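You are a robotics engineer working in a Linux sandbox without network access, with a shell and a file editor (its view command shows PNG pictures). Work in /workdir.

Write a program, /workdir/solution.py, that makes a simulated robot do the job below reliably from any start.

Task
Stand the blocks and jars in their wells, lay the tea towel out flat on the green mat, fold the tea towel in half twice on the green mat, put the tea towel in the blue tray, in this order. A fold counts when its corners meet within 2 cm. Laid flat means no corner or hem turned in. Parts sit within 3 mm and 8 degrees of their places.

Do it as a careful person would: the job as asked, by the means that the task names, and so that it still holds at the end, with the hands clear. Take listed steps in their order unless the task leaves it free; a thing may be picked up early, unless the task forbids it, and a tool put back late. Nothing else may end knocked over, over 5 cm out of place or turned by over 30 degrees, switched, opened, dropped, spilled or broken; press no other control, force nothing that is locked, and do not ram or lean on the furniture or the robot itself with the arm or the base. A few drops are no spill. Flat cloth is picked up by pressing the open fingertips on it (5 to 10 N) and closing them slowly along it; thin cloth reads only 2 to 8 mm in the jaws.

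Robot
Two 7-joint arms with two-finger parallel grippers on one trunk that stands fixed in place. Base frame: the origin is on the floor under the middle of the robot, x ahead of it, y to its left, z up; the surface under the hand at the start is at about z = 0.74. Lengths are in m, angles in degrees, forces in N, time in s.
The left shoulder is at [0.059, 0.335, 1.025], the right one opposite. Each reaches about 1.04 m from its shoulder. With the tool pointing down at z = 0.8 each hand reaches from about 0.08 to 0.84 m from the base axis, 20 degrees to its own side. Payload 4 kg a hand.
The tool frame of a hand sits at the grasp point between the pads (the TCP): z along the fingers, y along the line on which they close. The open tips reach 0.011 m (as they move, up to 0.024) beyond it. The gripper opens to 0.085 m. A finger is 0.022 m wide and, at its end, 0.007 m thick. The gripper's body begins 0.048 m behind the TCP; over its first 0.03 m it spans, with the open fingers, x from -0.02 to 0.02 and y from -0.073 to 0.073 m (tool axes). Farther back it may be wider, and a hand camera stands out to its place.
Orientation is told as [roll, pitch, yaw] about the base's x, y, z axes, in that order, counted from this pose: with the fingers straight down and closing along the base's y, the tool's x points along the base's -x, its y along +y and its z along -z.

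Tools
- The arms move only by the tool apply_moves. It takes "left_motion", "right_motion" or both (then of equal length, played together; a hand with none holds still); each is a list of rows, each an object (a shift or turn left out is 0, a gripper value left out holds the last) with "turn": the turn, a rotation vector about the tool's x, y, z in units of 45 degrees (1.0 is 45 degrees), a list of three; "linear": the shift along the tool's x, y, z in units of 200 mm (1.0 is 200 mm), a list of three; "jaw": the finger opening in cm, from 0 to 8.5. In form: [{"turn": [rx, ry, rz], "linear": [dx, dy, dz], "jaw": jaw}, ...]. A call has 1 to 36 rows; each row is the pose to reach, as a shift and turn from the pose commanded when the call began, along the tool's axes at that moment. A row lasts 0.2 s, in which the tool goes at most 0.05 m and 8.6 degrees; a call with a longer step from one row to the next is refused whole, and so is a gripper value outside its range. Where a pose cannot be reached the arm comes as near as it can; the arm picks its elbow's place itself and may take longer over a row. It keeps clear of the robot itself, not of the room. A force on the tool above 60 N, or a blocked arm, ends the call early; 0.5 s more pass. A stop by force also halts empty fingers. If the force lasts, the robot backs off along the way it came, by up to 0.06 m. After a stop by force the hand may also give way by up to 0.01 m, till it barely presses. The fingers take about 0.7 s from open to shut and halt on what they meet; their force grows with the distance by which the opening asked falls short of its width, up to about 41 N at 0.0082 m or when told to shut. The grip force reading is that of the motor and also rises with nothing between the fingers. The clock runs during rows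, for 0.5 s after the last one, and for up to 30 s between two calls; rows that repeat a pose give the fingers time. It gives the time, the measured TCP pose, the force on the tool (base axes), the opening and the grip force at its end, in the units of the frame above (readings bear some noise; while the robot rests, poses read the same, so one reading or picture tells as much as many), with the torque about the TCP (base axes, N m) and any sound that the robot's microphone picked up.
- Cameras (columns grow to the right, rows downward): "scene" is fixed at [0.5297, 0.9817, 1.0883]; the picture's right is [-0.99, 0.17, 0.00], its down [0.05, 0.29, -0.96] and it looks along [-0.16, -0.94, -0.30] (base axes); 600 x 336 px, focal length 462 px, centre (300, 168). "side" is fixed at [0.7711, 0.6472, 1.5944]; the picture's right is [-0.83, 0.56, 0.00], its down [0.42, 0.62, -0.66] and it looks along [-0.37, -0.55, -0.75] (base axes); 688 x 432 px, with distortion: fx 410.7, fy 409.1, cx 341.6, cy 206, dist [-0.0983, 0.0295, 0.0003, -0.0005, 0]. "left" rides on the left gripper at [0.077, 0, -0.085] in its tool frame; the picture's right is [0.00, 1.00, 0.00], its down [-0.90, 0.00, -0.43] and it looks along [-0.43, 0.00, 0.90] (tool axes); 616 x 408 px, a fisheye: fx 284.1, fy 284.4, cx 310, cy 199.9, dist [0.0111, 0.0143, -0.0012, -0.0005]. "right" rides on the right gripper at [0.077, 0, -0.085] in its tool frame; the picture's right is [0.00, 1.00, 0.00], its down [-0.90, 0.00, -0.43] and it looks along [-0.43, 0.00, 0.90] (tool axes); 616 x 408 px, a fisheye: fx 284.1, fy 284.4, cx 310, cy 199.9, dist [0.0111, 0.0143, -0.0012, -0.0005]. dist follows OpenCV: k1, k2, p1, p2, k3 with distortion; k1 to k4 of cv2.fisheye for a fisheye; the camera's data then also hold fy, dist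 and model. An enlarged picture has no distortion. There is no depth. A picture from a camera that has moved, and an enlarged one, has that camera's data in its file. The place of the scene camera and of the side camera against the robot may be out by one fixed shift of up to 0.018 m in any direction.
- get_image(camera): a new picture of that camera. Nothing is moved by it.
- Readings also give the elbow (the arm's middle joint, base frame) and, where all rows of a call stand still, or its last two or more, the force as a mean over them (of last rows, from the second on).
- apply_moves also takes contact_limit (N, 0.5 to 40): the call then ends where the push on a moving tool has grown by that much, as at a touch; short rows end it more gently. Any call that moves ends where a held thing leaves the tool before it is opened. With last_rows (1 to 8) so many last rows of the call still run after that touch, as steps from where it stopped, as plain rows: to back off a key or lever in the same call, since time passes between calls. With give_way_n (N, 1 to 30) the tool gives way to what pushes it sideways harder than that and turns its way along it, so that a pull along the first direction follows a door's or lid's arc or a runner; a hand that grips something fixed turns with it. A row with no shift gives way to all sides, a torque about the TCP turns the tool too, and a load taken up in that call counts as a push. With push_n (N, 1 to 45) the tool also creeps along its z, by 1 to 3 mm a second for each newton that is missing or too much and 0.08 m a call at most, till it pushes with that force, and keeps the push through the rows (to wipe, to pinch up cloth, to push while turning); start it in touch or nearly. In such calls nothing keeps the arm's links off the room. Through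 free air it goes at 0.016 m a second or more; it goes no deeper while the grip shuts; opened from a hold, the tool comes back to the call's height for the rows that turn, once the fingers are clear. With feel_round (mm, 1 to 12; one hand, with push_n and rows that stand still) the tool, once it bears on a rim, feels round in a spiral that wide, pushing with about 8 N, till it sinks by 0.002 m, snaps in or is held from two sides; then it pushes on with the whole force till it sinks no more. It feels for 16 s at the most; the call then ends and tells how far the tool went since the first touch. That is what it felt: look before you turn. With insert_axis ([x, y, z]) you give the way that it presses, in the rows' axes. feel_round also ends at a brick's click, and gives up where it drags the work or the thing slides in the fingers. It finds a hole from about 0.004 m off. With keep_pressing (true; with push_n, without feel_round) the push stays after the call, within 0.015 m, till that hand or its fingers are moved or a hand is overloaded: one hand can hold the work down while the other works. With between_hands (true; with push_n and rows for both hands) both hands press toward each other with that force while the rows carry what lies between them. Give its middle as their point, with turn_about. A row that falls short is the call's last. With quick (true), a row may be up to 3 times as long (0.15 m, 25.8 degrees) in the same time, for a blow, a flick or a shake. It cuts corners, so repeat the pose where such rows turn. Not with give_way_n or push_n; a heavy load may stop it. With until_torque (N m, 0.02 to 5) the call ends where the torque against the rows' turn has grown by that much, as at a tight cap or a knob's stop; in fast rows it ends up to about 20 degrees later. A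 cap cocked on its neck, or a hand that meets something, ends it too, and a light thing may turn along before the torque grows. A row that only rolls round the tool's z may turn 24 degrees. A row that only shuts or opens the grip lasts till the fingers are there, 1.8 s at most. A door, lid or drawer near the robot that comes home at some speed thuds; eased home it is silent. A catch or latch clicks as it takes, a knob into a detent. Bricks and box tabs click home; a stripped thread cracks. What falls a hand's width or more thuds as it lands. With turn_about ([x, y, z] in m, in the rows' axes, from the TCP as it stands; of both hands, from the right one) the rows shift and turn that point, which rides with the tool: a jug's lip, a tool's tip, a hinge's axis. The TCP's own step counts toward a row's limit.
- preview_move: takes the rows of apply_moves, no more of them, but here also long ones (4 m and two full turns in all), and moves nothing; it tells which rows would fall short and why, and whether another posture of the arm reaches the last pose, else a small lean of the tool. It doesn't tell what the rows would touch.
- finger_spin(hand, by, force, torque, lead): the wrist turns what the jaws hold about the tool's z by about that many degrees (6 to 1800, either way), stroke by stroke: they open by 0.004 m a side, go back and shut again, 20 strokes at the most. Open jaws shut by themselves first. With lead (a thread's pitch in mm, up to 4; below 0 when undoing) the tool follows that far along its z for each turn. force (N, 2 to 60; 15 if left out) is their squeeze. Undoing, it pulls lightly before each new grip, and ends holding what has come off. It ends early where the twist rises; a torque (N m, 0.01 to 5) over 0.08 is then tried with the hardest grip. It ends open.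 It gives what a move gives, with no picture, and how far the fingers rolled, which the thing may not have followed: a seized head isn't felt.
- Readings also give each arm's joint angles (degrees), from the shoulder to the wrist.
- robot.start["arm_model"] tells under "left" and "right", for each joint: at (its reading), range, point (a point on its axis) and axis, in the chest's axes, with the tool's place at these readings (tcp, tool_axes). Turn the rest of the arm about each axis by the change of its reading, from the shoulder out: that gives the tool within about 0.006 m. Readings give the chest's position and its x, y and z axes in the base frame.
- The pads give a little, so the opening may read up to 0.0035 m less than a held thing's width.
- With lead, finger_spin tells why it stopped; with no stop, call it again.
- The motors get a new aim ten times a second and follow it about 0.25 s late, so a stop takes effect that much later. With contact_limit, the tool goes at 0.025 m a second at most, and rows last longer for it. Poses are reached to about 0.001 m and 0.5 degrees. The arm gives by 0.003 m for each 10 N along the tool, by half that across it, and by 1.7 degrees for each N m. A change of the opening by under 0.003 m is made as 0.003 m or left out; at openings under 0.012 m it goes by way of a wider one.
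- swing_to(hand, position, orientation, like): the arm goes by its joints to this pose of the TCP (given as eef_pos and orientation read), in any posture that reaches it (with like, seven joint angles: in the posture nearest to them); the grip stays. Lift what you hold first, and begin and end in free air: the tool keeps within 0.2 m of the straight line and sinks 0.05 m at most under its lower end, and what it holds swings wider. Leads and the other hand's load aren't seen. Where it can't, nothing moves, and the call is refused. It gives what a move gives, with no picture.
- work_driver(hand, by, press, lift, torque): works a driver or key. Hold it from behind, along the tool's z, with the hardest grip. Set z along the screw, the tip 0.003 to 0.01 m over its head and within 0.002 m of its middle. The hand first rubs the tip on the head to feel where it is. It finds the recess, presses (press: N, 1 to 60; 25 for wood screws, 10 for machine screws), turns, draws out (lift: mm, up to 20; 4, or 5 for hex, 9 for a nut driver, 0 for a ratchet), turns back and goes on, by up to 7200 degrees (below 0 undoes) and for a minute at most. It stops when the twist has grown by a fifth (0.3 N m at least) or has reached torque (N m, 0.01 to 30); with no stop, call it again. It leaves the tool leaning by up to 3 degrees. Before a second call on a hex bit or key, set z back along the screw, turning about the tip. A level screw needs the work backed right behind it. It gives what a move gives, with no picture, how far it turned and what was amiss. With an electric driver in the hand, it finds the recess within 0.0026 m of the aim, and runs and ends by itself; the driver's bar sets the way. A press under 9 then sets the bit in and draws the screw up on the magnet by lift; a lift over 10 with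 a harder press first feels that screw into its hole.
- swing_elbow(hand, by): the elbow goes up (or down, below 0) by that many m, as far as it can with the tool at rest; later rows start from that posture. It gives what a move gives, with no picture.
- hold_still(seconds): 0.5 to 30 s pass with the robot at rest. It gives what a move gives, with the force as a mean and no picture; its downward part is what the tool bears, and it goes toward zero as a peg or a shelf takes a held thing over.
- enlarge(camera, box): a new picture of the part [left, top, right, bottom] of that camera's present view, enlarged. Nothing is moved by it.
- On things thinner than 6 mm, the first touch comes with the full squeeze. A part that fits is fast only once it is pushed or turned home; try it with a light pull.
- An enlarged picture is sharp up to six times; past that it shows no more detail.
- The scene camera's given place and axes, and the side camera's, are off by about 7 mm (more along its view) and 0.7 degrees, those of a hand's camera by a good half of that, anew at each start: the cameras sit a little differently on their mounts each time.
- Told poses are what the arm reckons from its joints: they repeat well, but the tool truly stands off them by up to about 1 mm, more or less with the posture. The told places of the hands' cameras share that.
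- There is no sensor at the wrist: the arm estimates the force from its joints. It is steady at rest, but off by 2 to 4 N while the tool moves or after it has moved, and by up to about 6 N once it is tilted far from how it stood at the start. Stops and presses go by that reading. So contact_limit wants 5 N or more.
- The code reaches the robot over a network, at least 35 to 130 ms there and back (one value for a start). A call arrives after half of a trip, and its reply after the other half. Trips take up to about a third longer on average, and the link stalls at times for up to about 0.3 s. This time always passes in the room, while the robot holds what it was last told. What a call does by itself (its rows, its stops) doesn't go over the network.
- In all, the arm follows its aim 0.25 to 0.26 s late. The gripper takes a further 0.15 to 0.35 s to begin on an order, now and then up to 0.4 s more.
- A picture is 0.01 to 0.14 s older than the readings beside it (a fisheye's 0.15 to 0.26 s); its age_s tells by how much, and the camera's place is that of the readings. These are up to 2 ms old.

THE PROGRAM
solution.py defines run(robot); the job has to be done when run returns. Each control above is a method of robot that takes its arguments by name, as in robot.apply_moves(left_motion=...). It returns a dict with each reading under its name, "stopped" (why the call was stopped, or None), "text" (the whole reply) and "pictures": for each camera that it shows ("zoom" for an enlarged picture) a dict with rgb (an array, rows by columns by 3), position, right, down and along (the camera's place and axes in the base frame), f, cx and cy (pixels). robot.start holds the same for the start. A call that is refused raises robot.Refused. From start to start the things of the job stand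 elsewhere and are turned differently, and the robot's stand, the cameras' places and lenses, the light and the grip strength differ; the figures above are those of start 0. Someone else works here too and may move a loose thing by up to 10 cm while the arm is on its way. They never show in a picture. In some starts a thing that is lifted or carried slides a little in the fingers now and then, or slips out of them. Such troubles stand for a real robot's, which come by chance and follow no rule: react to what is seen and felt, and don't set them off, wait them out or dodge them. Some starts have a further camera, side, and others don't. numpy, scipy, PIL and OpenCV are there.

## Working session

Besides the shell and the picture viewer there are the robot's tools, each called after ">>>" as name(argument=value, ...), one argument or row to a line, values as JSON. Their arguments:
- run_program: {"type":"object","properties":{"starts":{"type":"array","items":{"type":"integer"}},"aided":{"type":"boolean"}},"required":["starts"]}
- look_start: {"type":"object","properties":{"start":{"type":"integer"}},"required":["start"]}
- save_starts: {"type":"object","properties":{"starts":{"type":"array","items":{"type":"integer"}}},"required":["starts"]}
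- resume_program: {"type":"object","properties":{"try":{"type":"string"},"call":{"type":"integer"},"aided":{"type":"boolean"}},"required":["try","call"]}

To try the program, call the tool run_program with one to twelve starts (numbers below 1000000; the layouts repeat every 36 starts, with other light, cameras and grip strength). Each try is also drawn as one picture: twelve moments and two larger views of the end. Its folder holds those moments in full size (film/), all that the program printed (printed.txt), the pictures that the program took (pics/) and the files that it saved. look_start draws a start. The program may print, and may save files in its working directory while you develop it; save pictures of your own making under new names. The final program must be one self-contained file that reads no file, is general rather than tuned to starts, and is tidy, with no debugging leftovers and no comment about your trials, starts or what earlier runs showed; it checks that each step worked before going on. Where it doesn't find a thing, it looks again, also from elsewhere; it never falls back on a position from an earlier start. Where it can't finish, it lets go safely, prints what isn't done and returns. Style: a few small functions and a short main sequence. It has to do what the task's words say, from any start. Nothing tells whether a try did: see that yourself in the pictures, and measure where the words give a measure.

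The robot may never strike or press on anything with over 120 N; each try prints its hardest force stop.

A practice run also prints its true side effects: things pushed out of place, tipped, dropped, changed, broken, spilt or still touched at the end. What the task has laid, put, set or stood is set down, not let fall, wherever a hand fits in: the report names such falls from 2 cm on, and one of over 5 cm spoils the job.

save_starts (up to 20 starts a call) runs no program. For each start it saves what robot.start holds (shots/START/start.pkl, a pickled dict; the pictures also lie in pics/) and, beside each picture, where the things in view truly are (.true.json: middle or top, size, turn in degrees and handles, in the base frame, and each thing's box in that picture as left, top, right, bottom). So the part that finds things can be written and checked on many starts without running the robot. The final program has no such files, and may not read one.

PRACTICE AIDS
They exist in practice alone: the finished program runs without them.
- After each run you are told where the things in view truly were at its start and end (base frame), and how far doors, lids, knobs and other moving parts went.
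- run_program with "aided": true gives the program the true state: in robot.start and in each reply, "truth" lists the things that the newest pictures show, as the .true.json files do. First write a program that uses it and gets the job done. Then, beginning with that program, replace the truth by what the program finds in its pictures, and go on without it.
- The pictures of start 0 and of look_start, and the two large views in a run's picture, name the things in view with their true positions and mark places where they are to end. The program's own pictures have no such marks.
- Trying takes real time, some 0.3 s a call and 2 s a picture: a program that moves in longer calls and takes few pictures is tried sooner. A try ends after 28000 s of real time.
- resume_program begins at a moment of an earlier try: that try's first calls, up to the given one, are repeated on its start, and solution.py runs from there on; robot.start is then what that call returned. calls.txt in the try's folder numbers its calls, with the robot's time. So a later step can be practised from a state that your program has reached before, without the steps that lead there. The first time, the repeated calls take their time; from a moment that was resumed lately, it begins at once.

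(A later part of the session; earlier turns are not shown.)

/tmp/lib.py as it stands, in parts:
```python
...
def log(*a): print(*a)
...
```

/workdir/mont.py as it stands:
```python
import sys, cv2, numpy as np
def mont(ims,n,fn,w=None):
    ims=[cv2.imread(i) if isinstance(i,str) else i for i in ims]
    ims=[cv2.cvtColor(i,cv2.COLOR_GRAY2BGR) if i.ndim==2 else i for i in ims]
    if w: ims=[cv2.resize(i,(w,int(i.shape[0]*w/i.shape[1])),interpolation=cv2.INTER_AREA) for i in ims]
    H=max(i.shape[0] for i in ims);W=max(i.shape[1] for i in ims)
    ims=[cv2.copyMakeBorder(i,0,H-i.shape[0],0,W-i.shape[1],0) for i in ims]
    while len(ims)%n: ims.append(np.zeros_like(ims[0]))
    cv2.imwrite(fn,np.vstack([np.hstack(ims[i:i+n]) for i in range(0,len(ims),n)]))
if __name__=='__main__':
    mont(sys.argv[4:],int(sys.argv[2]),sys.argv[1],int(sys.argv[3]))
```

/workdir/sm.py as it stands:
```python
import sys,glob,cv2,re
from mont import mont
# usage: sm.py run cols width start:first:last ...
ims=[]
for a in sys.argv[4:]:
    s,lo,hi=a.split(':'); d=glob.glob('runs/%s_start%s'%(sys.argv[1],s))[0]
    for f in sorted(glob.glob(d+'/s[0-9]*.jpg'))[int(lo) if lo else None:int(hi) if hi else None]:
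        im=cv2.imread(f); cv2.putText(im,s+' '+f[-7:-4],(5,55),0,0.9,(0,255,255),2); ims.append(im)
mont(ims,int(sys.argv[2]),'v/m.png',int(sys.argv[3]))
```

```bash
cd /workdir && sed -n '296,312p' runs/083_start236/log.txt | cut -c1-330; python3 mont.py v/m.png 7 280 runs/083_start230/t*.jpg runs/083_start224/t*.jpg; python3 - <<'E'
import cv2
im=cv2.imread('/workdir/v/m.png'); print(im.shape)
E
```

```text
# 244 mv 3s 534.3 l [0.8594 0.3538 1.0998] [0.9 33.8 -179.7] F[1.3 2.5 0.0] w0.0023 g30 e[0.38 0.35 1.3] | r [0.8605 -0.0153 1.1] [-23.6 41.7 170.6] F[0.8 -3.9 -0.1] w0.0029 g13 e[0.36 -0.22 1.3]  
# 245 mv 25s 541.0 l [0.4051 0.3538 0.7694] [0.1 0.4 179.7] F[0.7 -3.3 2.5] w0.0023 g30 e[0.29 0.35 1.37] | r [0.4034 -0.0133 0.7702] [-0.3 0.5 179.4] F[1.9 0.2 1.0] w0.0029 g13 e[0.27 -0.14 1.34]  
# 246 mv 12s 545.4 l [0.4057 0.3831 0.763] [0.3 0.4 179.7] F[-1.2 -4.2 2.6] w0.0491 g2 e[0.3 0.38 1.37] | r [0.4037 -0.041 0.7635] [-0.4 0.4 179.5] F[1.6 4.6 5.0] w0.0484 g1 e[0.28 -0.16 1.34]  
# 247 mv 3s 546.4 l [0.4053 0.3837 0.8216] [0.1 0.5 179.8] F[1.3 -2.5 -0.3] w0.0488 g1 e[0.24 0.37 1.4] | r [0.4037 -0.0439 0.8216] [-0.2 0.3 179.4] F[0.3 -0.6 -0.7] w0.0481 g1 e[0.25 -0.18 1.37]  
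== lay
# 248 mv 3s 547.4 r [0.4035 -0.0418 0.9003] [-0.3 0.4 179.4] F[0.8 4.3 -0.7] w0.0484 g2 e[0.21 -0.21 1.4]  
# 249 swing_to 6s 549.1 r [0.4352 -0.0874 0.9172] [-4.7 -1.2 178.6] F[-0.2 -3.7 0.6] w0.0455 g0 e[0.22 -0.25 1.41] stopped (right hand): the force on the tool passed its limit at 60 N ( 
# 250 mv 2s 550.6 l [0.4069 0.3628 0.9] [2.6 0.5 179.4] F[-0.8 -0.6 0.0] w0.0481 g0 e[0.18 0.36 1.43]  
# 251 swing_to 2s 552.5 l [0.4497 0.5506 0.97] [0.1 -0.2 -179.8] F[-1.9 -1.0 0.0] w0.0481 g0 e[0.2 0.41 1.41]  
# 252 swing_to 2s 554.6 r [0.4755 -0.2671 1.0478] [-0.2 -0.1 179.8] F[0.6 -1.5 0.8] w0.0488 g0 e[0.17 -0.32 1.43]  
# 253 mv 1s 555.9 r [0.4755 -0.2671 1.0469] [0.2 0.2 179.9] F[0.3 -0.8 0.3] w0.0851 g0 e[0.17 -0.32 1.43]  
# 254 enlarge 1s    
SEE 254 area 0.16 tips [-0.02, 0.72, 1.09] motifs 2 hems [] cut
TOWEL [[586 -89 748] [569 355 741] [398 378 741] [406 120 758]] 0.54 0.781 | 01 444 23 258 12 172 30 276
# 255 swing_to 3s 558.1 r [0.4501 -0.4003 0.9704] [0.0 0.0 179.9] F[1.2 0.0 1.0] w0.0851 g0 e[0.18 -0.36 1.43]  
# 256 swing_to 5s 562.1 l [0.5072 0.0267 1.048] [-0.1 -0.2 -179.8] F[0.0 0.1 0.2] w0.0481 g0 e[0.25 0.21 1.38]  
# 257 mv 2s 563.4 l [0.5079 0.0271 1.0485] [0.0 -0.1 179.7] F[-0.4 -1.4 -0.4] w0.0848 g0 e[0.25 0.21 1.38]  
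(1626, 1960, 3)
```

View /workdir/v/m.png

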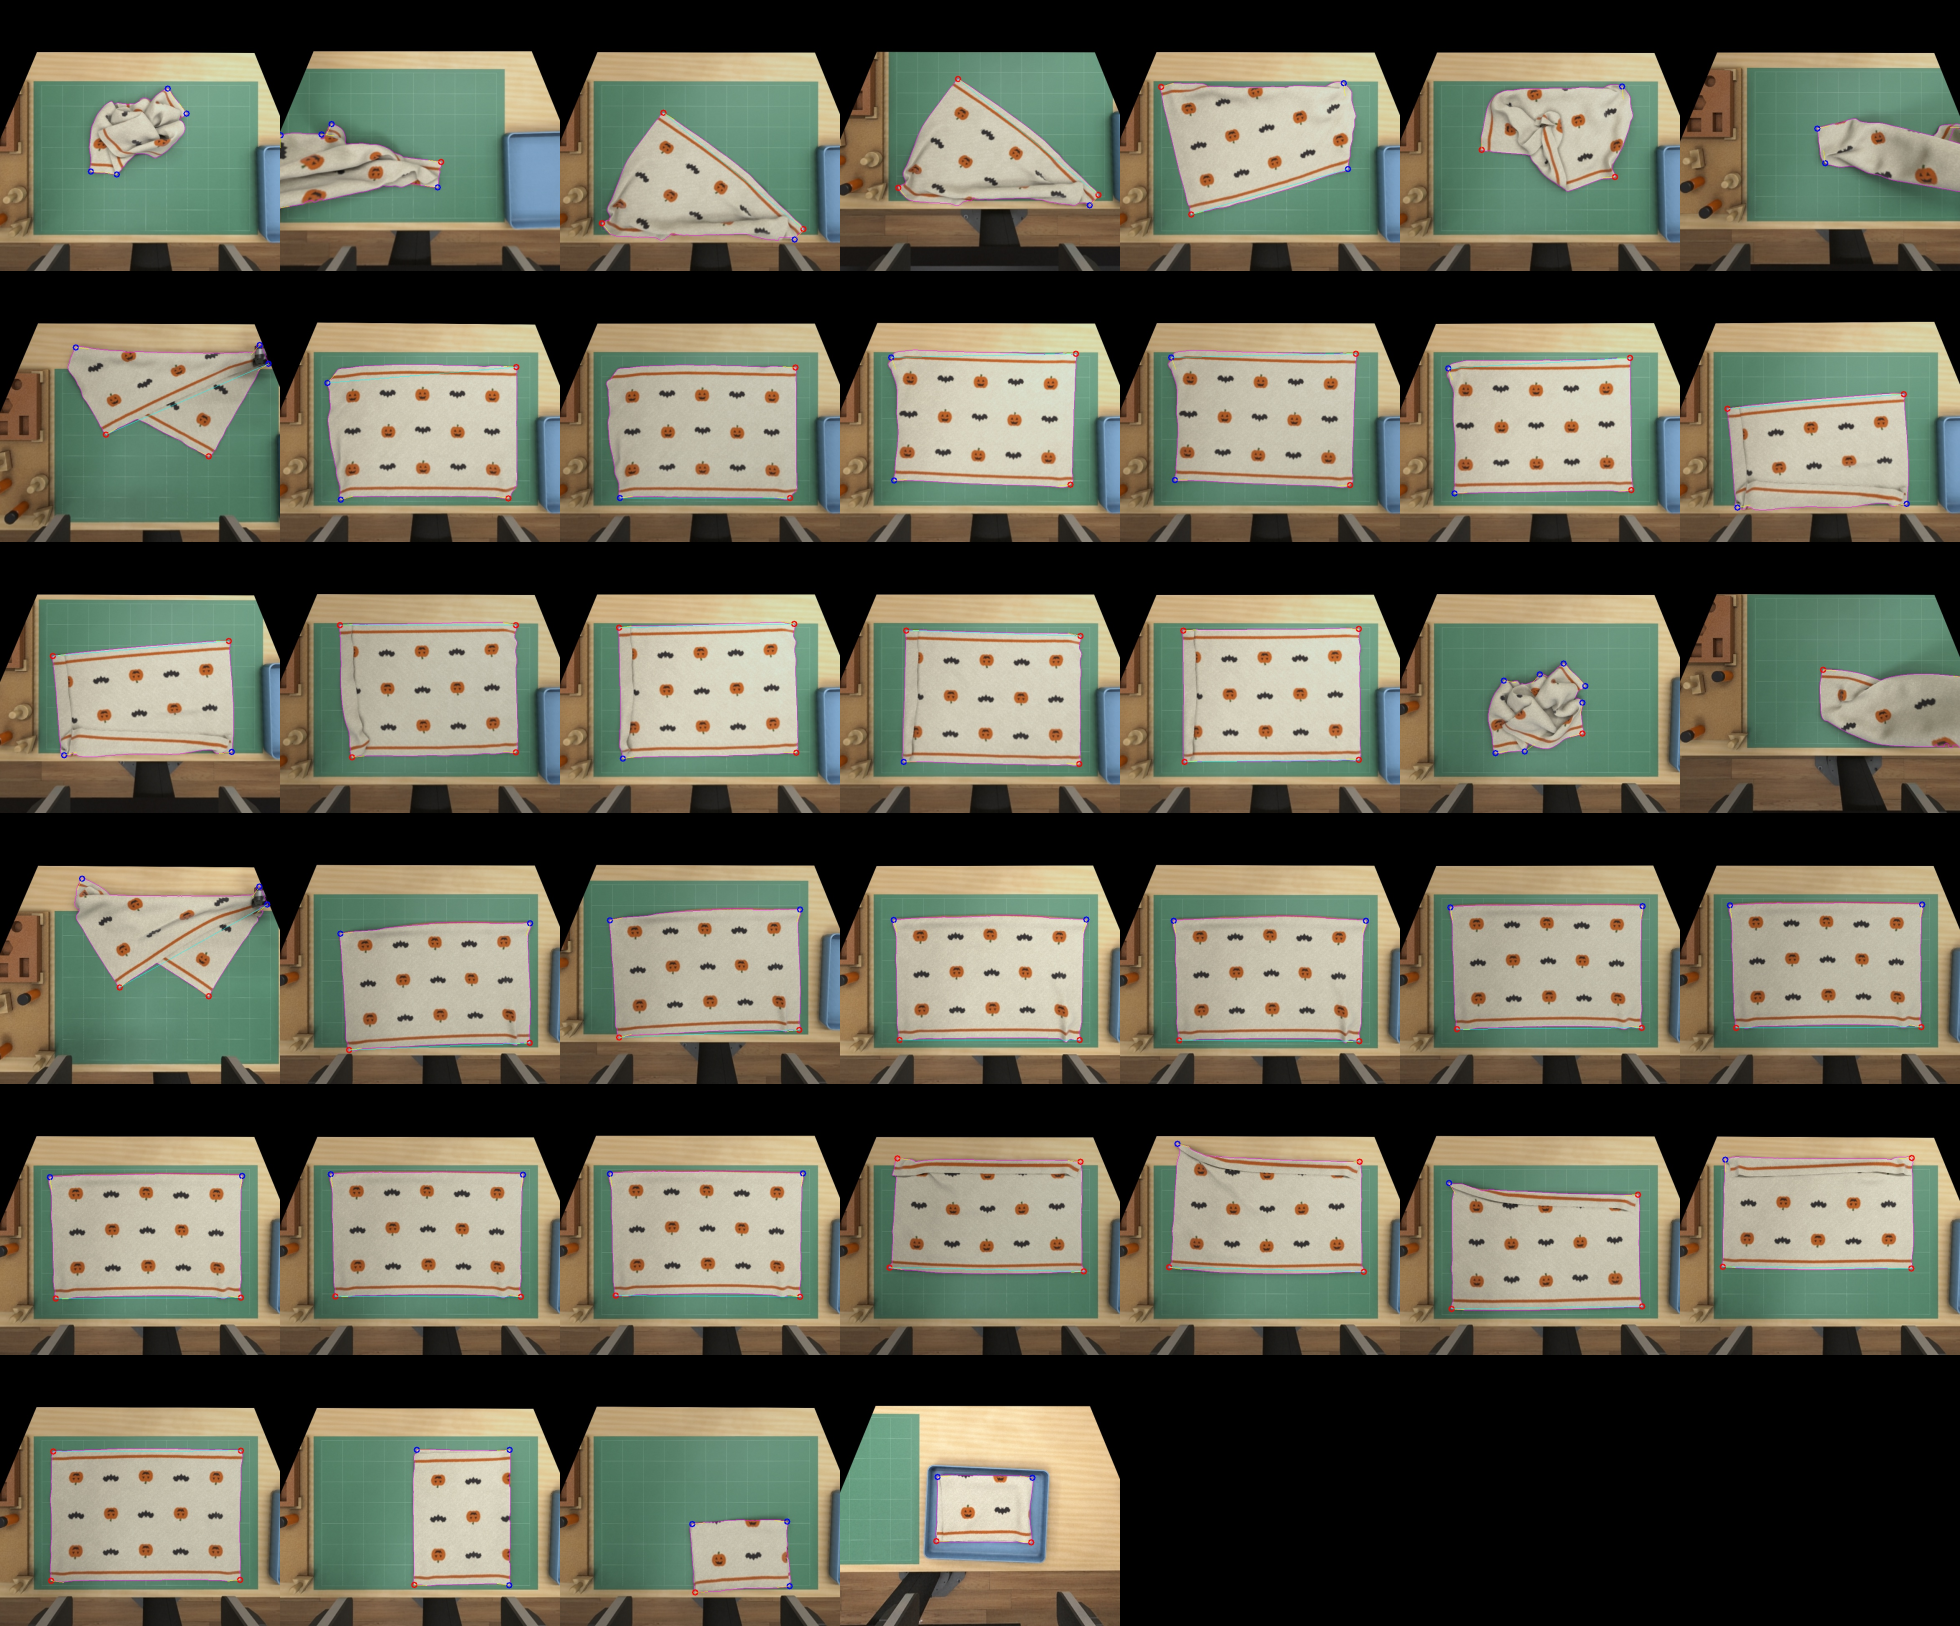

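```bash
cd /workdir && cat /tmp/f2.py; python3 /tmp/f2.py $(seq -f %03g 55 83) 2>&1 | tail -70
```

```text
import re,glob,sys,numpy as np
def arr(s): return np.array(eval(s.replace(' ',',')),float)
for d in sorted(sum([glob.glob('/workdir/runs/%s_*'%r) for r in sys.argv[1:]],[])):
    L=[l for l in open(d+'/log.txt').read().split('\n') if l.startswith('REL')]
    R=[(re.match(r'REL (.*?) \[\[',l).group(1),arr(re.search(r'(\[\[.*?\]\])',l).group(1))+[*eval(re.search(r'at (\[.*?\])',l).group(1)),0]) for l in L]
    for i,(t,c) in enumerate(R):
        if t=='down' and i>=2 and R[i-1][0]=='pinched':
            j=max(k for k in range(i) if R[k][0] in('checked','start')); c0=R[j][1]
            far=np.argsort(-c0[:,0])[:2]; fin=dict((a,b) for a,b in R[i:i+5][::-1])
            last=fin.get('checked',fin.get('ironed',c)); P={0:3,3:0,1:2,2:1}
            near=[P[f] for f in far]; k=int(np.argmin([c0[f,2]+c0[P[f],2]+3*last[P[f],2]-last[f,2] for f in far]))
            top,sec=far[k],far[1-k]; order=[top,sec,P[sec],P[top]]; o=c0[P[top]]
            s='%s u%+3.0f '%(d[-12:].replace('_start',' '),c0[top,0]-c0[sec,0])
            for t2,c2 in R[i:i+4]:
                s+='| %s '%t2[:2]+' '.join('%d,%d'%(c2[q,0]-o[0],c2[q,2]) for q in order[:2])+' '
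            s+='| lower '+' '.join('%d'%(last[q,0]-o[0]) for q in order[2:])+' y '+' '.join('%d'%(last[q,1]-o[1]) for q in order)
            print(s)
Traceback (most recent call last):
  File "/tmp/f2.py", line 5, in <module>
    R=[(re.match(r'REL (.*?) \[\[',l).group(1),arr(re.search(r'(\[\[.*?\]\])',l).group(1))+[*eval(re.search(r'at (\[.*?\])',l).group(1)),0]) for l in L]
                                                                                             ~~~~^^^^^^^^^^^^^^^^^^^^^^^^^^^^^^^^^^^^^^^
  File "<string>", line 1
    [[-1 -13 14]
      ^^^^^^^^^
SyntaxError: invalid syntax. Perhaps you forgot a comma?
```

```bash
cd /workdir && sed -i "s/re.search(r'at (\\\\\[.\*?\\\\\])',l)/re.search(r' at (\\\\[[-0-9, ]*\\\\])',l)/" /tmp/f2.py; sed -n 5p /tmp/f2.py; python3 /tmp/f2.py $(seq -f %03g 55 83) 2>&1 | tail -70
```

```text
    R=[(re.match(r'REL (.*?) \[\[',l).group(1),arr(re.search(r'(\[\[.*?\]\])',l).group(1))+[*eval(re.search(r' at (\[[-0-9, ]*\])',l).group(1)),0]) for l in L]
065 145 u +7 | do 41,14 41,24 | of 20,22 10,16 | ir -3,10 -8,14 | ch -3,10 -8,14 | lower -17 -7 y -2 1 -5 -7
065 146 u -3 | do 48,44 49,13 | of 53,26 57,7 | ir 59,15 68,7 | ch 59,15 68,7 | lower -5 -7 y 0 -6 -6 -4
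065 148 u +2 | do 45,19 50,28 | of 31,6 10,12 | ir 31,6 9,8 | ch 31,6 9,8 | lower 4 5 y 4 9 5 1
065 161 u +6 | do 45,12 45,17 | of 21,22 8,18 | ir 12,13 5,10 | ch 12,13 5,10 | lower -8 0 y 6 11 1 -3
065 162 u +8 | do 41,26 42,20 | of 14,17 11,13 | ir 12,6 3,11 | ch 12,6 3,11 | lower -7 0 y -10 0 4 2
065 165 u +0 | do 43,14 42,47 | of 20,21 -6,5 | ir 15,13 -6,5 | ch 15,13 -6,5 | lower -12 -2 y 11 11 6 -1
065 168 u +5 | do 34,14 33,47 | of 13,26 -11,16 | ir 0,12 -11,5 | ch 0,12 -11,5 | lower -16 0 y 15 22 19 -1
065 171 u -3 | do 66,6 50,14 | of 30,25 10,16 | ir 24,9 6,6 | ch 24,9 6,6 | lower 4 0 y 6 8 0 -6
065 173 u +5 | do 46,16 47,36 | of 12,12 1,6 | ir 12,10 2,6 | ch 12,10 2,6 | lower -2 4 y 3 5 7 4
065 175 u -2 | do 51,12 49,23 | of 23,18 13,15 | ir 22,11 11,12 | ch 22,11 11,12 | lower 5 -1 y 6 0 6 4
065 179 u+10 | do 39,15 39,46 | of 9,19 -10,5 | ir 1,10 -9,4 | ch 1,10 -9,4 | lower -10 1 y -1 3 3 -1
072 115 u +4 | do 53,13 58,23 | op 5,15 -3,11 | of 5,15 -3,11 | ir -7,8 -12,6 | lower -13 -8 y 8 12 5 -1
073 157 u -3 | do 53,19 62,28 | op 16,15 -5,11 | of 16,15 -5,11 | ir 6,6 -12,7 | lower 3 -6 y 6 -10 4 0
073 157 u -4 | do 52,20 68,16 | op 23,11 44,11 | of 23,11 44,11 | ir 20,11 -51,1 | lower 1 -3 y -16 -2 6 -3
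073 168 u +6 | do 53,23 57,46 | op 11,18 -9,17 | of 11,18 -9,17 | ir 7,16 -10,12 | lower -11 -6 y -3 3 1 -2
073 183 u +4 | do 92,5 57,44 | op 93,5 -6,6 | of 93,5 -6,6 | ir 83,5 -15,6 | lower -17 -7 y -21 13 9 3
073 184 u -2 | do 67,15 42,20 | op 10,31 8,33 | of 10,31 8,33 | ir 2,11 -16,1 | lower 4 -4 y 4 0 6 1
073 184 u +1 | do 53,16 37,51 | op 6,16 -10,5 | of 6,16 -10,5 | ir -13,11 -27,3 | lower -22 -18 y -2 26 25 -1
073 196 u +6 | do 46,18 48,33 | op 3,21 -12,16 | of 3,21 -12,16 | ir -3,11 -16,5 | lower -13 -4 y 7 13 10 3
073 201 u +6 | do 37,11 44,28 | op -19,28 -28,25 | of -19,28 -28,25 | ir -22,22 -30,19 | lower -30 -6 y 19 24 18 -1
073 206 u -2 | do 74,21 65,30 | op 9,26 -5,19 | of 9,26 -5,19 | ir 7,16 -5,15 | lower 6 4 y 3 -5 8 5
073 210 u -1 | do 49,18 57,28 | op 23,21 -3,13 | of 23,21 -3,13 | ir 16,21 -4,6 | lower -6 -2 y -1 7 1 0
083 224 u+12 | do 39,17 39,42 | op -8,22 -20,12 | of -8,22 -20,12 | ir -15,10 -21,10 | lower -24 -17 y -3 -1 -7 -8
083 226 u+11 | do 30,24 30,22 | op 9,5 -5,13 | of 9,5 -5,13 | ir 9,5 -12,7 | lower -11 1 y -7 6 4 5
083 229 u -1 | do 44,11 44,15 | op 14,19 3,17 | of 14,19 3,17 | ir 5,12 -2,12 | lower 0 -3 y 5 7 2 1
083 238 u +2 | do 41,8 41,20 | op 15,15 9,25 | of 15,15 9,25 | ir 14,6 0,19 | lower 7 -2 y 7 10 13 1
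083 242 u +3 | do 36,12 36,16 | op 10,20 4,22 | of 10,20 4,22 | ir 0,13 -4,16 | lower -4 0 y -5 4 2 2
083 245 u +8 | do 33,26 33,47 | op 1,9 -14,3 | of 1,9 -14,3 | ir 2,6 -13,3 | lower -9 -1 y 0 3 4 1
083 247 u +4 | do 37,13 37,19 | op -2,20 -10,19 | of -2,20 -10,19 | ir -10,14 -16,14 | lower -16 -14 y 3 6 0 -2
```

```bash
cd /workdir && cat /tmp/f1.py | cut -c1-240; python3 /tmp/f1.py 073 083 2>&1 | tail -30 | cut -c1-200; ls runs/083_start231/s*.jpg; python3 sm.py 083 4 480 231:: 226:0:4
```

```text
import re,glob,sys,numpy as np
np.set_printoptions(precision=0,suppress=True,linewidth=200)
def arr(s): return np.array(eval(s.replace(' ',',')),float)
for d in sorted(sum([glob.glob('/workdir/runs/%s_*'%r) for r in sys.argv[1:]],[])):
    L=open(d+'/log.txt').read().split('\n')
    for i,l in enumerate(L):
        if l!='== FLAT': continue
        c=arr(re.search(r'TOWEL (\[\[.*?\]\])',[x for x in L[:i] if x.startswith('TOWEL')][-1]).group(1))[:,:2]
        hems=[x for x in L[:i] if x.startswith('SEE')][-1].split('hems')[1]
        two=[x for x in L[i:i+30] if re.match(r'# \d+ mv.* l \[.*\| r \[',x)]
        H=lambda x:[arr(m)*1000 for m in re.findall(r' [lr] (\[.*?\])',x)]
        W=lambda x:[round(float(m)*1000,1) for m in re.findall(r' w(\S+)',x)]
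        res=[x for x in L[i:] if x.startswith('TOWEL')]
        if not res: continue
        r=arr(re.search(r'TOWEL (\[\[.*?\]\])',res[0]).group(1))[:,:2]
        pairs=sorted([(0,1),(3,2)],key=lambda p:-c[list(p),0].mean())
        out=[]
        for k,p in enumerate(pairs):
            a,b=sorted(p,key=lambda j:-c[j,1]); m=(c[a]+c[b])/2; u=(c[a]-c[b])/np.linalg.norm(c[a]-c[b])
            h=H(two[1])[k][:2]; h2=H(two[2])[k][:2]
            out.append('%s len %3.0f off %+5.1f in %2.0f w%4.1f -> d %+4.0f %+4.0f'%('FN'[k],np.linalg.norm(c[a]-c[b]),(h-m)@u,abs((h-m)@[u[1],-u[0]]),W(two[3])[k],*(r[a]-r[b])))
        print(d[-12:].replace('_start',' '),'x%.0f'%c[:,0].mean(),'c0:%+d%+d'%tuple(np.sign(c[0]-c.mean(0))),' | '.join(out),hems)
073 146 x556 c0:+1-1 F len 453 off  -1.5 in 20 w 2.0 -> d  -26  +34 | N len 456 off  -0.8 in  8 w 2.5 -> d  -41  +15  [(2, 455), (7, 451)] 
073 157 x504 c0:+1-1 F len 457 off  -0.1 in 12 w 2.3 -> d   +3  -16 | N len 451 off  +0.0 in 15 w 2.3 -> d   +5   +3  [(1, 452), (10, 455)] 
073 157 x492 c0:+1-1 F len 449 off  +1.4 in  6 w 2.3 -> d   +4   +8 | N len 452 off  +3.3 in 13 w 2.3 -> d   +5   +4  [(4, 453), (8, 451)] 
073 168 x461 c0:+1-1 F len 451 off  -1.2 in 18 w 2.5 -> d   -6   +6 | N len 453 off  -1.8 in 11 w 2.5 -> d   -7   +2  [(1, 455), (8, 451)] 
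073 173 x556 c0:+1-1 F len 451 off  -1.7 in 21 w 1.9 -> d  -38  +24 | N len 456 off  -0.2 in  8 w 2.5 -> d  -36  -11  [(1, 455), (8, 448)] 
073 173 x539 c0:-1-1 F len 449 off  -3.1 in 15 w 1.9 -> d  +19   +6 | N len 451 off  -0.4 in 10 w 2.8 -> d  +13   +3  [(8, 449), (4, 449)] 
073 183 x418 c0:+1-1 F len 456 off  -0.8 in 16 w 2.3 -> d   -5   +6 | N len 452 off  +0.9 in 10 w 2.3 -> d  -11   +5  [(1, 454), (9, 455)] 
073 184 x403 c0:-1-1 F len 453 off  +0.3 in 11 w 2.3 -> d   +3   +0 | N len 452 off  -0.7 in 16 w 2.3 -> d   +8   +4  [(7, 454), (3, 455)] 
073 184 x414 c0:+1-1 F len 455 off  -2.4 in 18 w 2.3 -> d   -1  +14 | N len 449 off  -3.0 in 10 w 1.9 -> d   -2  +27  [(3, 452), (7, 454)] 
073 194 x494 c0:-1-1 F len 449 off  -4.6 in  7 w 2.3 -> d   +5   +4 | N len 456 off  +0.3 in 13 w 2.3 -> d   +1   +4  [(8, 455), (6, 454)] 
073 196 x512 c0:+1-1 F len 454 off  -1.7 in 18 w 2.4 -> d   -6   +9 | N len 451 off  -0.4 in 12 w 2.4 -> d   -8   +7  [(2, 450), (9, 452)] 
073 201 x612 c0:+1-1 F len 454 off  -4.5 in 19 w 2.3 -> d   -6   +6 | N len 451 off  -0.2 in  8 w 2.9 -> d  -23  +16  [(2, 451), (9, 453)] 
073 202 x600 c0:+1-1 F len 455 off  -0.8 in 19 w 2.3 -> d   -9   +9 | N len 449 off  -1.6 in 10 w 2.3 -> d  -14   +1  [(2, 453), (7, 453)] 
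073 202 x598 c0:+1-1 F len 456 off  -0.8 in 15 w 2.3 -> d  -25  +10 | N len 446 off  +2.8 in 16 w 2.3 -> d  -23  -19  [(5, 447), (6, 454)] 
073 206 x561 c0:-1-1 F len 450 off  -0.3 in 20 w 2.4 -> d   +2   +7 | N len 456 off  -0.8 in 10 w 2.4 -> d   +2   +2  [(7, 454), (3, 449)] 
073 210 x446 c0:-1+1 F len 451 off  -2.5 in  2 w 2.9 -> d   +1   +6 | N len 455 off  +2.8 in 14 w 2.4 -> d   -5   +1  [(8, 454), (5, 453)] 
083 224 x546 c0:+1-1 F len 453 off  +3.7 in  2 w 2.4 -> d  -12   +5 | N len 455 off  +0.2 in 14 w 2.8 -> d   -7   +1  [(3, 452), (9, 450)] 
083 226 x555 c0:+1-1 F len 452 off  -1.3 in 13 w 1.5 -> d  -11   +7 | N len 454 off  -1.0 in  8 w 2.7 -> d  -10   +0  [(2, 458), (7, 449)] 
083 229 x509 c0:+1-1 F len 451 off  +0.6 in 10 w 2.9 -> d   +0   +0 | N len 453 off  +5.3 in  8 w 2.3 -> d   +4   -1  [(2, 457), (8, 450)] 
083 231 x558 c0:+1-1 F len 451 off  -1.5 in 13 w 2.1 -> d  -22   +4 | N len 456 off  +2.1 in  7 w 2.4 -> d  -20  -14  [(1, 455), (6, 450)] 
083 238 x599 c0:+1-1 F len 452 off  -1.3 in 10 w 2.7 -> d   -6   +8 | N len 450 off  +0.9 in 11 w 2.3 -> d   -5   +2  [(2, 455), (8, 451)] 
083 242 x550 c0:+1-1 F len 455 off  -1.4 in  7 w 1.9 -> d   -3  +11 | N len 453 off  +2.6 in 13 w 2.9 -> d   -5   +0  [(2, 454), (9, 454)] 
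083 245 x558 c0:+1-1 F len 452 off  -1.0 in 14 w 2.0 -> d   -8   +9 | N len 456 off  -0.1 in  9 w 2.0 -> d   -8   +3  [(2, 455), (7, 450)] 
083 247 x507 c0:+1-1 F len 455 off  +0.7 in 10 w 2.4 -> d   -4   +3 | N len 457 off  +0.1 in 11 w 2.4 -> d   -4   +3  [(1, 457), (6, 452)] 
runs/083_start231/s102.jpg
runs/083_start231/s103.jpg
runs/083_start231/s106.jpg
```

View /workdir/v/m.png

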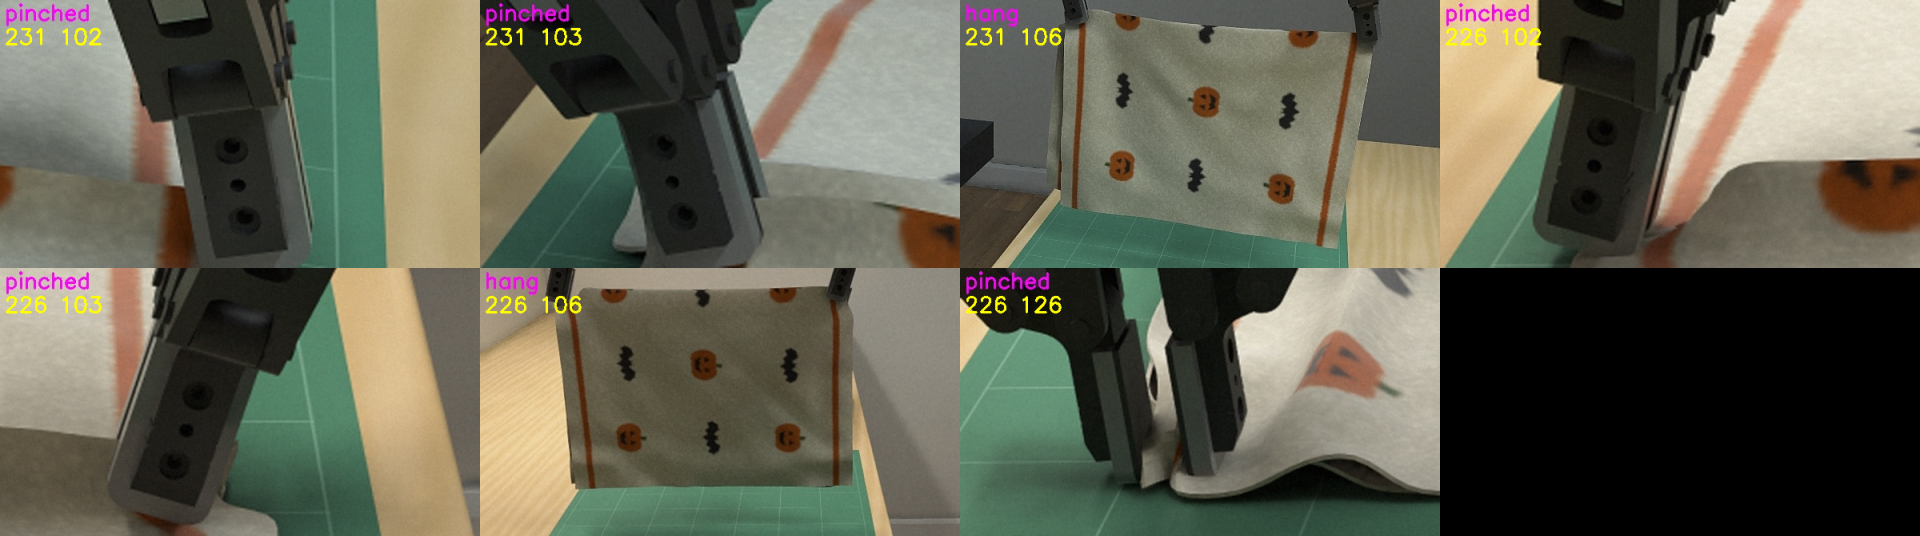

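```bash
cd /workdir && cat > /tmp/fl.py <<'E'
import re,glob,sys
for d in sorted(sum([glob.glob('/workdir/runs/%s_*'%r) for r in sys.argv[1:]],[])):
    s=d[-12:].replace('_start',' ')+':'; st=''
    for l in open(d+'/log.txt'):
        if l.startswith('SEE'):
            a=re.search(r'area (\S+)',l).group(1); m=re.search(r'motifs (\d+)',l); h=re.findall(r'\((\d+), \d+\)',l)
            cur='/'.join(h) if h else 'a'+a[1:] if a[0]=='0' else 'a1'
            if not st or st.endswith('?'): st=cur+('?' if l.strip().endswith('cut') else '')
        elif l.startswith('== '):
            w=l[3:].strip()
            if w in('PARTS','FOLD1','FOLD2','DONE','FLAT'): s+=' '+w if w!='PARTS' else ''; st=''; continue
            s+=' %s %s'%(st,{'None':'.','slide':'s','mishap':'MIS'}.get(w,w)); st=''
        elif l.startswith('TROUBLE'): s+=' !'; 
    print(s)
E
python3 /tmp/fl.py 065 073 083 | cut -c1-330
```

```text
065 145: a.25 pull 2/9 s 2/7 s 2/7 . FLAT FOLD1 FOLD2 DONE
065 146: a.24 pull ! a.59 MIS a.48 pull 11/3 s 9/2 s 8/2 . FLAT FOLD1 FOLD2 DONE
065 148: ! ! ! a.23 pull a.58 pull 5/15 s 1/11 s 1/12 s 0/9 . FLAT FOLD1 FOLD2 DONE
065 157: ! ! ! ! ! ! a.26 pull 32/27 lay 4/29 s 3/21 s 2/20 lay 2/20 s 3/18 s 3/18 lay 3/18 s 3/18 s 3/18 pull 3/22 s 2/22 s 3/21 lay 4/21 s 3/19 s !
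065 161: ! ! a.23 pull 4/7 s 1/6 s 1/5 . FLAT FOLD1 FOLD2 DONE
065 162: ! a.23 pull 4/9 s 2/8 . FLAT FOLD1 FOLD2 DONE
065 165: ! ! a.23 pull a.58 lay 2/23 s 5/11 s 4/8 . FLAT FOLD1 FOLD2 DONE
065 168: a.23 pull a.60 lay a.93 lay 20/16 s 16/7 s 17/8 s 16/8 lay 3/10 s 2/10 s 2/7 . FLAT FOLD1 FOLD2 DONE
065 171: ! a.27 MIS a.31 pull a.40 pull 45/33 lay 28/5? s 24/4 s 14/3 s 10/2 . FLAT FOLD1 FOLD2 DONE
065 173: a.25 pull 2/10 s 2/8 . FLAT FOLD1 FOLD2 !
065 175: ! a.26 pull 38/9 lay 34/30 lay 34/33 lay 45/35 pull 3/7 s 2/7 . FLAT FOLD1 FOLD2 DONE
065 179: ! ! ! a.27 pull 2/11 s 2/8 s 1/8 . FLAT FOLD1 FOLD2 DONE
073 146: ! ! a.24 pull a.59 pull a.57 pull 26/9 s 26/7 s 34/8 lay 3/9 s 2/7 . FLAT ! ! a.54 MIS a.20 pull a.56 pull a.93 lay 45/12 lay 46/34 lay 38/45 pull 31/34 lay 35/35 lay 29/38 lay 31/39 pull 9/53 lay 10/44 lay 30/44 lay 45/41 pull 13/50 lay !
073 157: ! a.26 pull 1/11 s 1/10 s 1/10 s 1/10 . FLAT FOLD1 ! a.26 pull a.41 pull a.49 pull a.37 pull a.61 pull a.45 pull 4/8 . FLAT FOLD1 !
073 168: ! a.23 pull a.58 lay 47/42 lay 2/9 s 2/7 s 1/8 . FLAT FOLD1 FOLD2 DONE
073 173: a.25 pull 3/10 s 1/8 . FLAT ! a.53 pull 35/37 pull a.58 lay a.79 lay ! 3/45 MIS a.59 pull a.52 pull a.47 pull 8/32 lay 16/3 s 8/4 . FLAT !
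073 183: a.26 pull 11/16 s 2/11 s 1/11 s 1/9 . FLAT FOLD1 FOLD2 DONE
073 184: ! ! ! ! a.23 MIS a.17 pull a.57 pull 12/7 s 7/8 s 7/3 . FLAT FOLD1 ! ! a.51 MIS ! a.17 MIS a.19 pull a.37 pull a.63 lay 4/19 s 3/10 s 4/9 s 3/7 . FLAT FOLD1 !
073 194: ! a.22 pull ! a.57 MIS a.57 lay 20/33 lay 20/7 s 21/7 s 20/6 wipe 20/7 s 19/6 lay a.85 pull a.56 pull a.53 lay a.90 lay 19/9 s 11/9 s 9/6 s ! 8/6 . FLAT !
073 196: ! a.26 pull 4/29 s 5/27 s 2/16 wipe 2/13 s 2/9 . FLAT FOLD1 FOLD2 DONE
073 201: ! a.23 pull a.58 lay 5/18 s 3/17 s 2/10 s 2/9 . FLAT FOLD1 FOLD2 DONE
073 202: ! ! ! ! ! ! ! a.24 pull a.58 lay a.86 lay 3/10 s 2/7 . FLAT FOLD1 ! a.51 pull 15/7 s 5/7 s 5/6 . FLAT !
073 206: ! ! a.24 MIS ! a.26 MIS a.26 pull a.58 lay a.84 lay 9/6 s 7/3 . FLAT FOLD1 FOLD2 ! a.25 pull a.69 pull 7/19 s 3/17 s 3/17 wipe 3/18 s 3/17 lay a.83 lay 30/30 s 26/26 s 19/19 wipe 15/9 s 13/8 lay 48/12 pull a.59 pull a.55 pull !
073 210: ! a.22 MIS a.39 pull a.77 lay 8/5 . FLAT FOLD1 FOLD2 ! ! a.25 MIS ! a.28 MIS a.29 pull a.52 lay a.84 lay a.86 lay ! a.87 MIS ! a.26 MIS ! a.26 MIS a.48 pull ! a.41 MIS ! a.41 MIS ! a.41 MIS ! a.54 MIS ! a.36 MIS ! a.35 MIS !
083 218: a.24 pull a.61 pull a.67 lay 39/12 wipe 22/12 s 18/12 s 16/8 s 16/8 lay a.85 lay 9/10 s 7/11 s 8/9 turn 3/54 wipe 3/45 s !
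083 224: a.25 pull 16/40 lay 18/31 wipe 19/30 s 5/29 s 4/29 wipe 4/30 s 4/29 s 4/29 lay 10/50 wipe 11/54 s 5/52 lay a.84 lay 3/9 . FLAT FOLD1 FOLD2 DONE
083 226: a.26 pull 3/9 s 2/7 . FLAT FOLD1 !
083 229: a.26 pull 31/9 lay 3/8 s 2/8 . FLAT FOLD1 FOLD2 DONE
083 230: a.22 pull a.58 lay ! 48/105 MIS a.46 pull 30/19 s 30/19 lay 34/30 wipe 34/31 s 34/32 lay a.75 lay 53/24 wipe 31/25 s 29/25 s 28/25 s !
083 231: a.23 pull 3/8 s 1/6 . FLAT !
083 236: ! a.27 MIS a.24 pull a.52 pull 2/11 s 2/10 s 1/8 turn 8/57 lay 33/8 wipe 35/6 s 35/7 lay a.54 lay 3/8 . FLAT !
083 237: a.23 pull a.58 lay 24/25 s 22/15 s 21/14 wipe 20/13 s 20/13 wipe 20/13? s 20/13 lay a.86 lay a.84 lay a.84 pull ! a.46 MIS a.47 pull !
083 238: a.25 pull a.59 lay a.80 lay 2/9 s 2/8 . FLAT FOLD1 !
083 242: ! a.24 MIS a.33 pull 2/36 lay 2/10 s 2/9 . FLAT FOLD1 FOLD2 !
083 245: a.25 pull 2/9 s 2/7 . FLAT FOLD1 FOLD2 DONE
083 247: a.26 pull 34/9 lay 37/29 wipe 38/29 s 34/29 lay a.82 lay 8/3 turn a.87 lay 2/12 s 1/7 s 1/6 . FLAT FOLD1 FOLD2 DONE
```

```bash
cd /workdir && for s in 245 247 238 242; do ls runs/083_start$s/s*.jpg | wc -l; done; python3 sm.py 083 5 400 245:3:8 247:3:8 229:3:8 242:3:8; sed -n '/^def dbg_x/,/^def /p' src/xlib.py | cut -c1-250
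```

```text
10
10
14
10
def dbg_x(w,tag,half=0.1,z=0.76):
    if 'truth' in w.arms.robot.start: rel(w,tag)
    dbg_side(w,tag,lefthand(w,z),half) if w.arms.pose('left').pos[2]<w.arms.pose('right').pos[2]+0.05 else dbg_side(w,tag,at(w.arms.pose('right').pos[:2]+[0,0.08],z),half*1.5)
def dbg_rel(w,tag):
```

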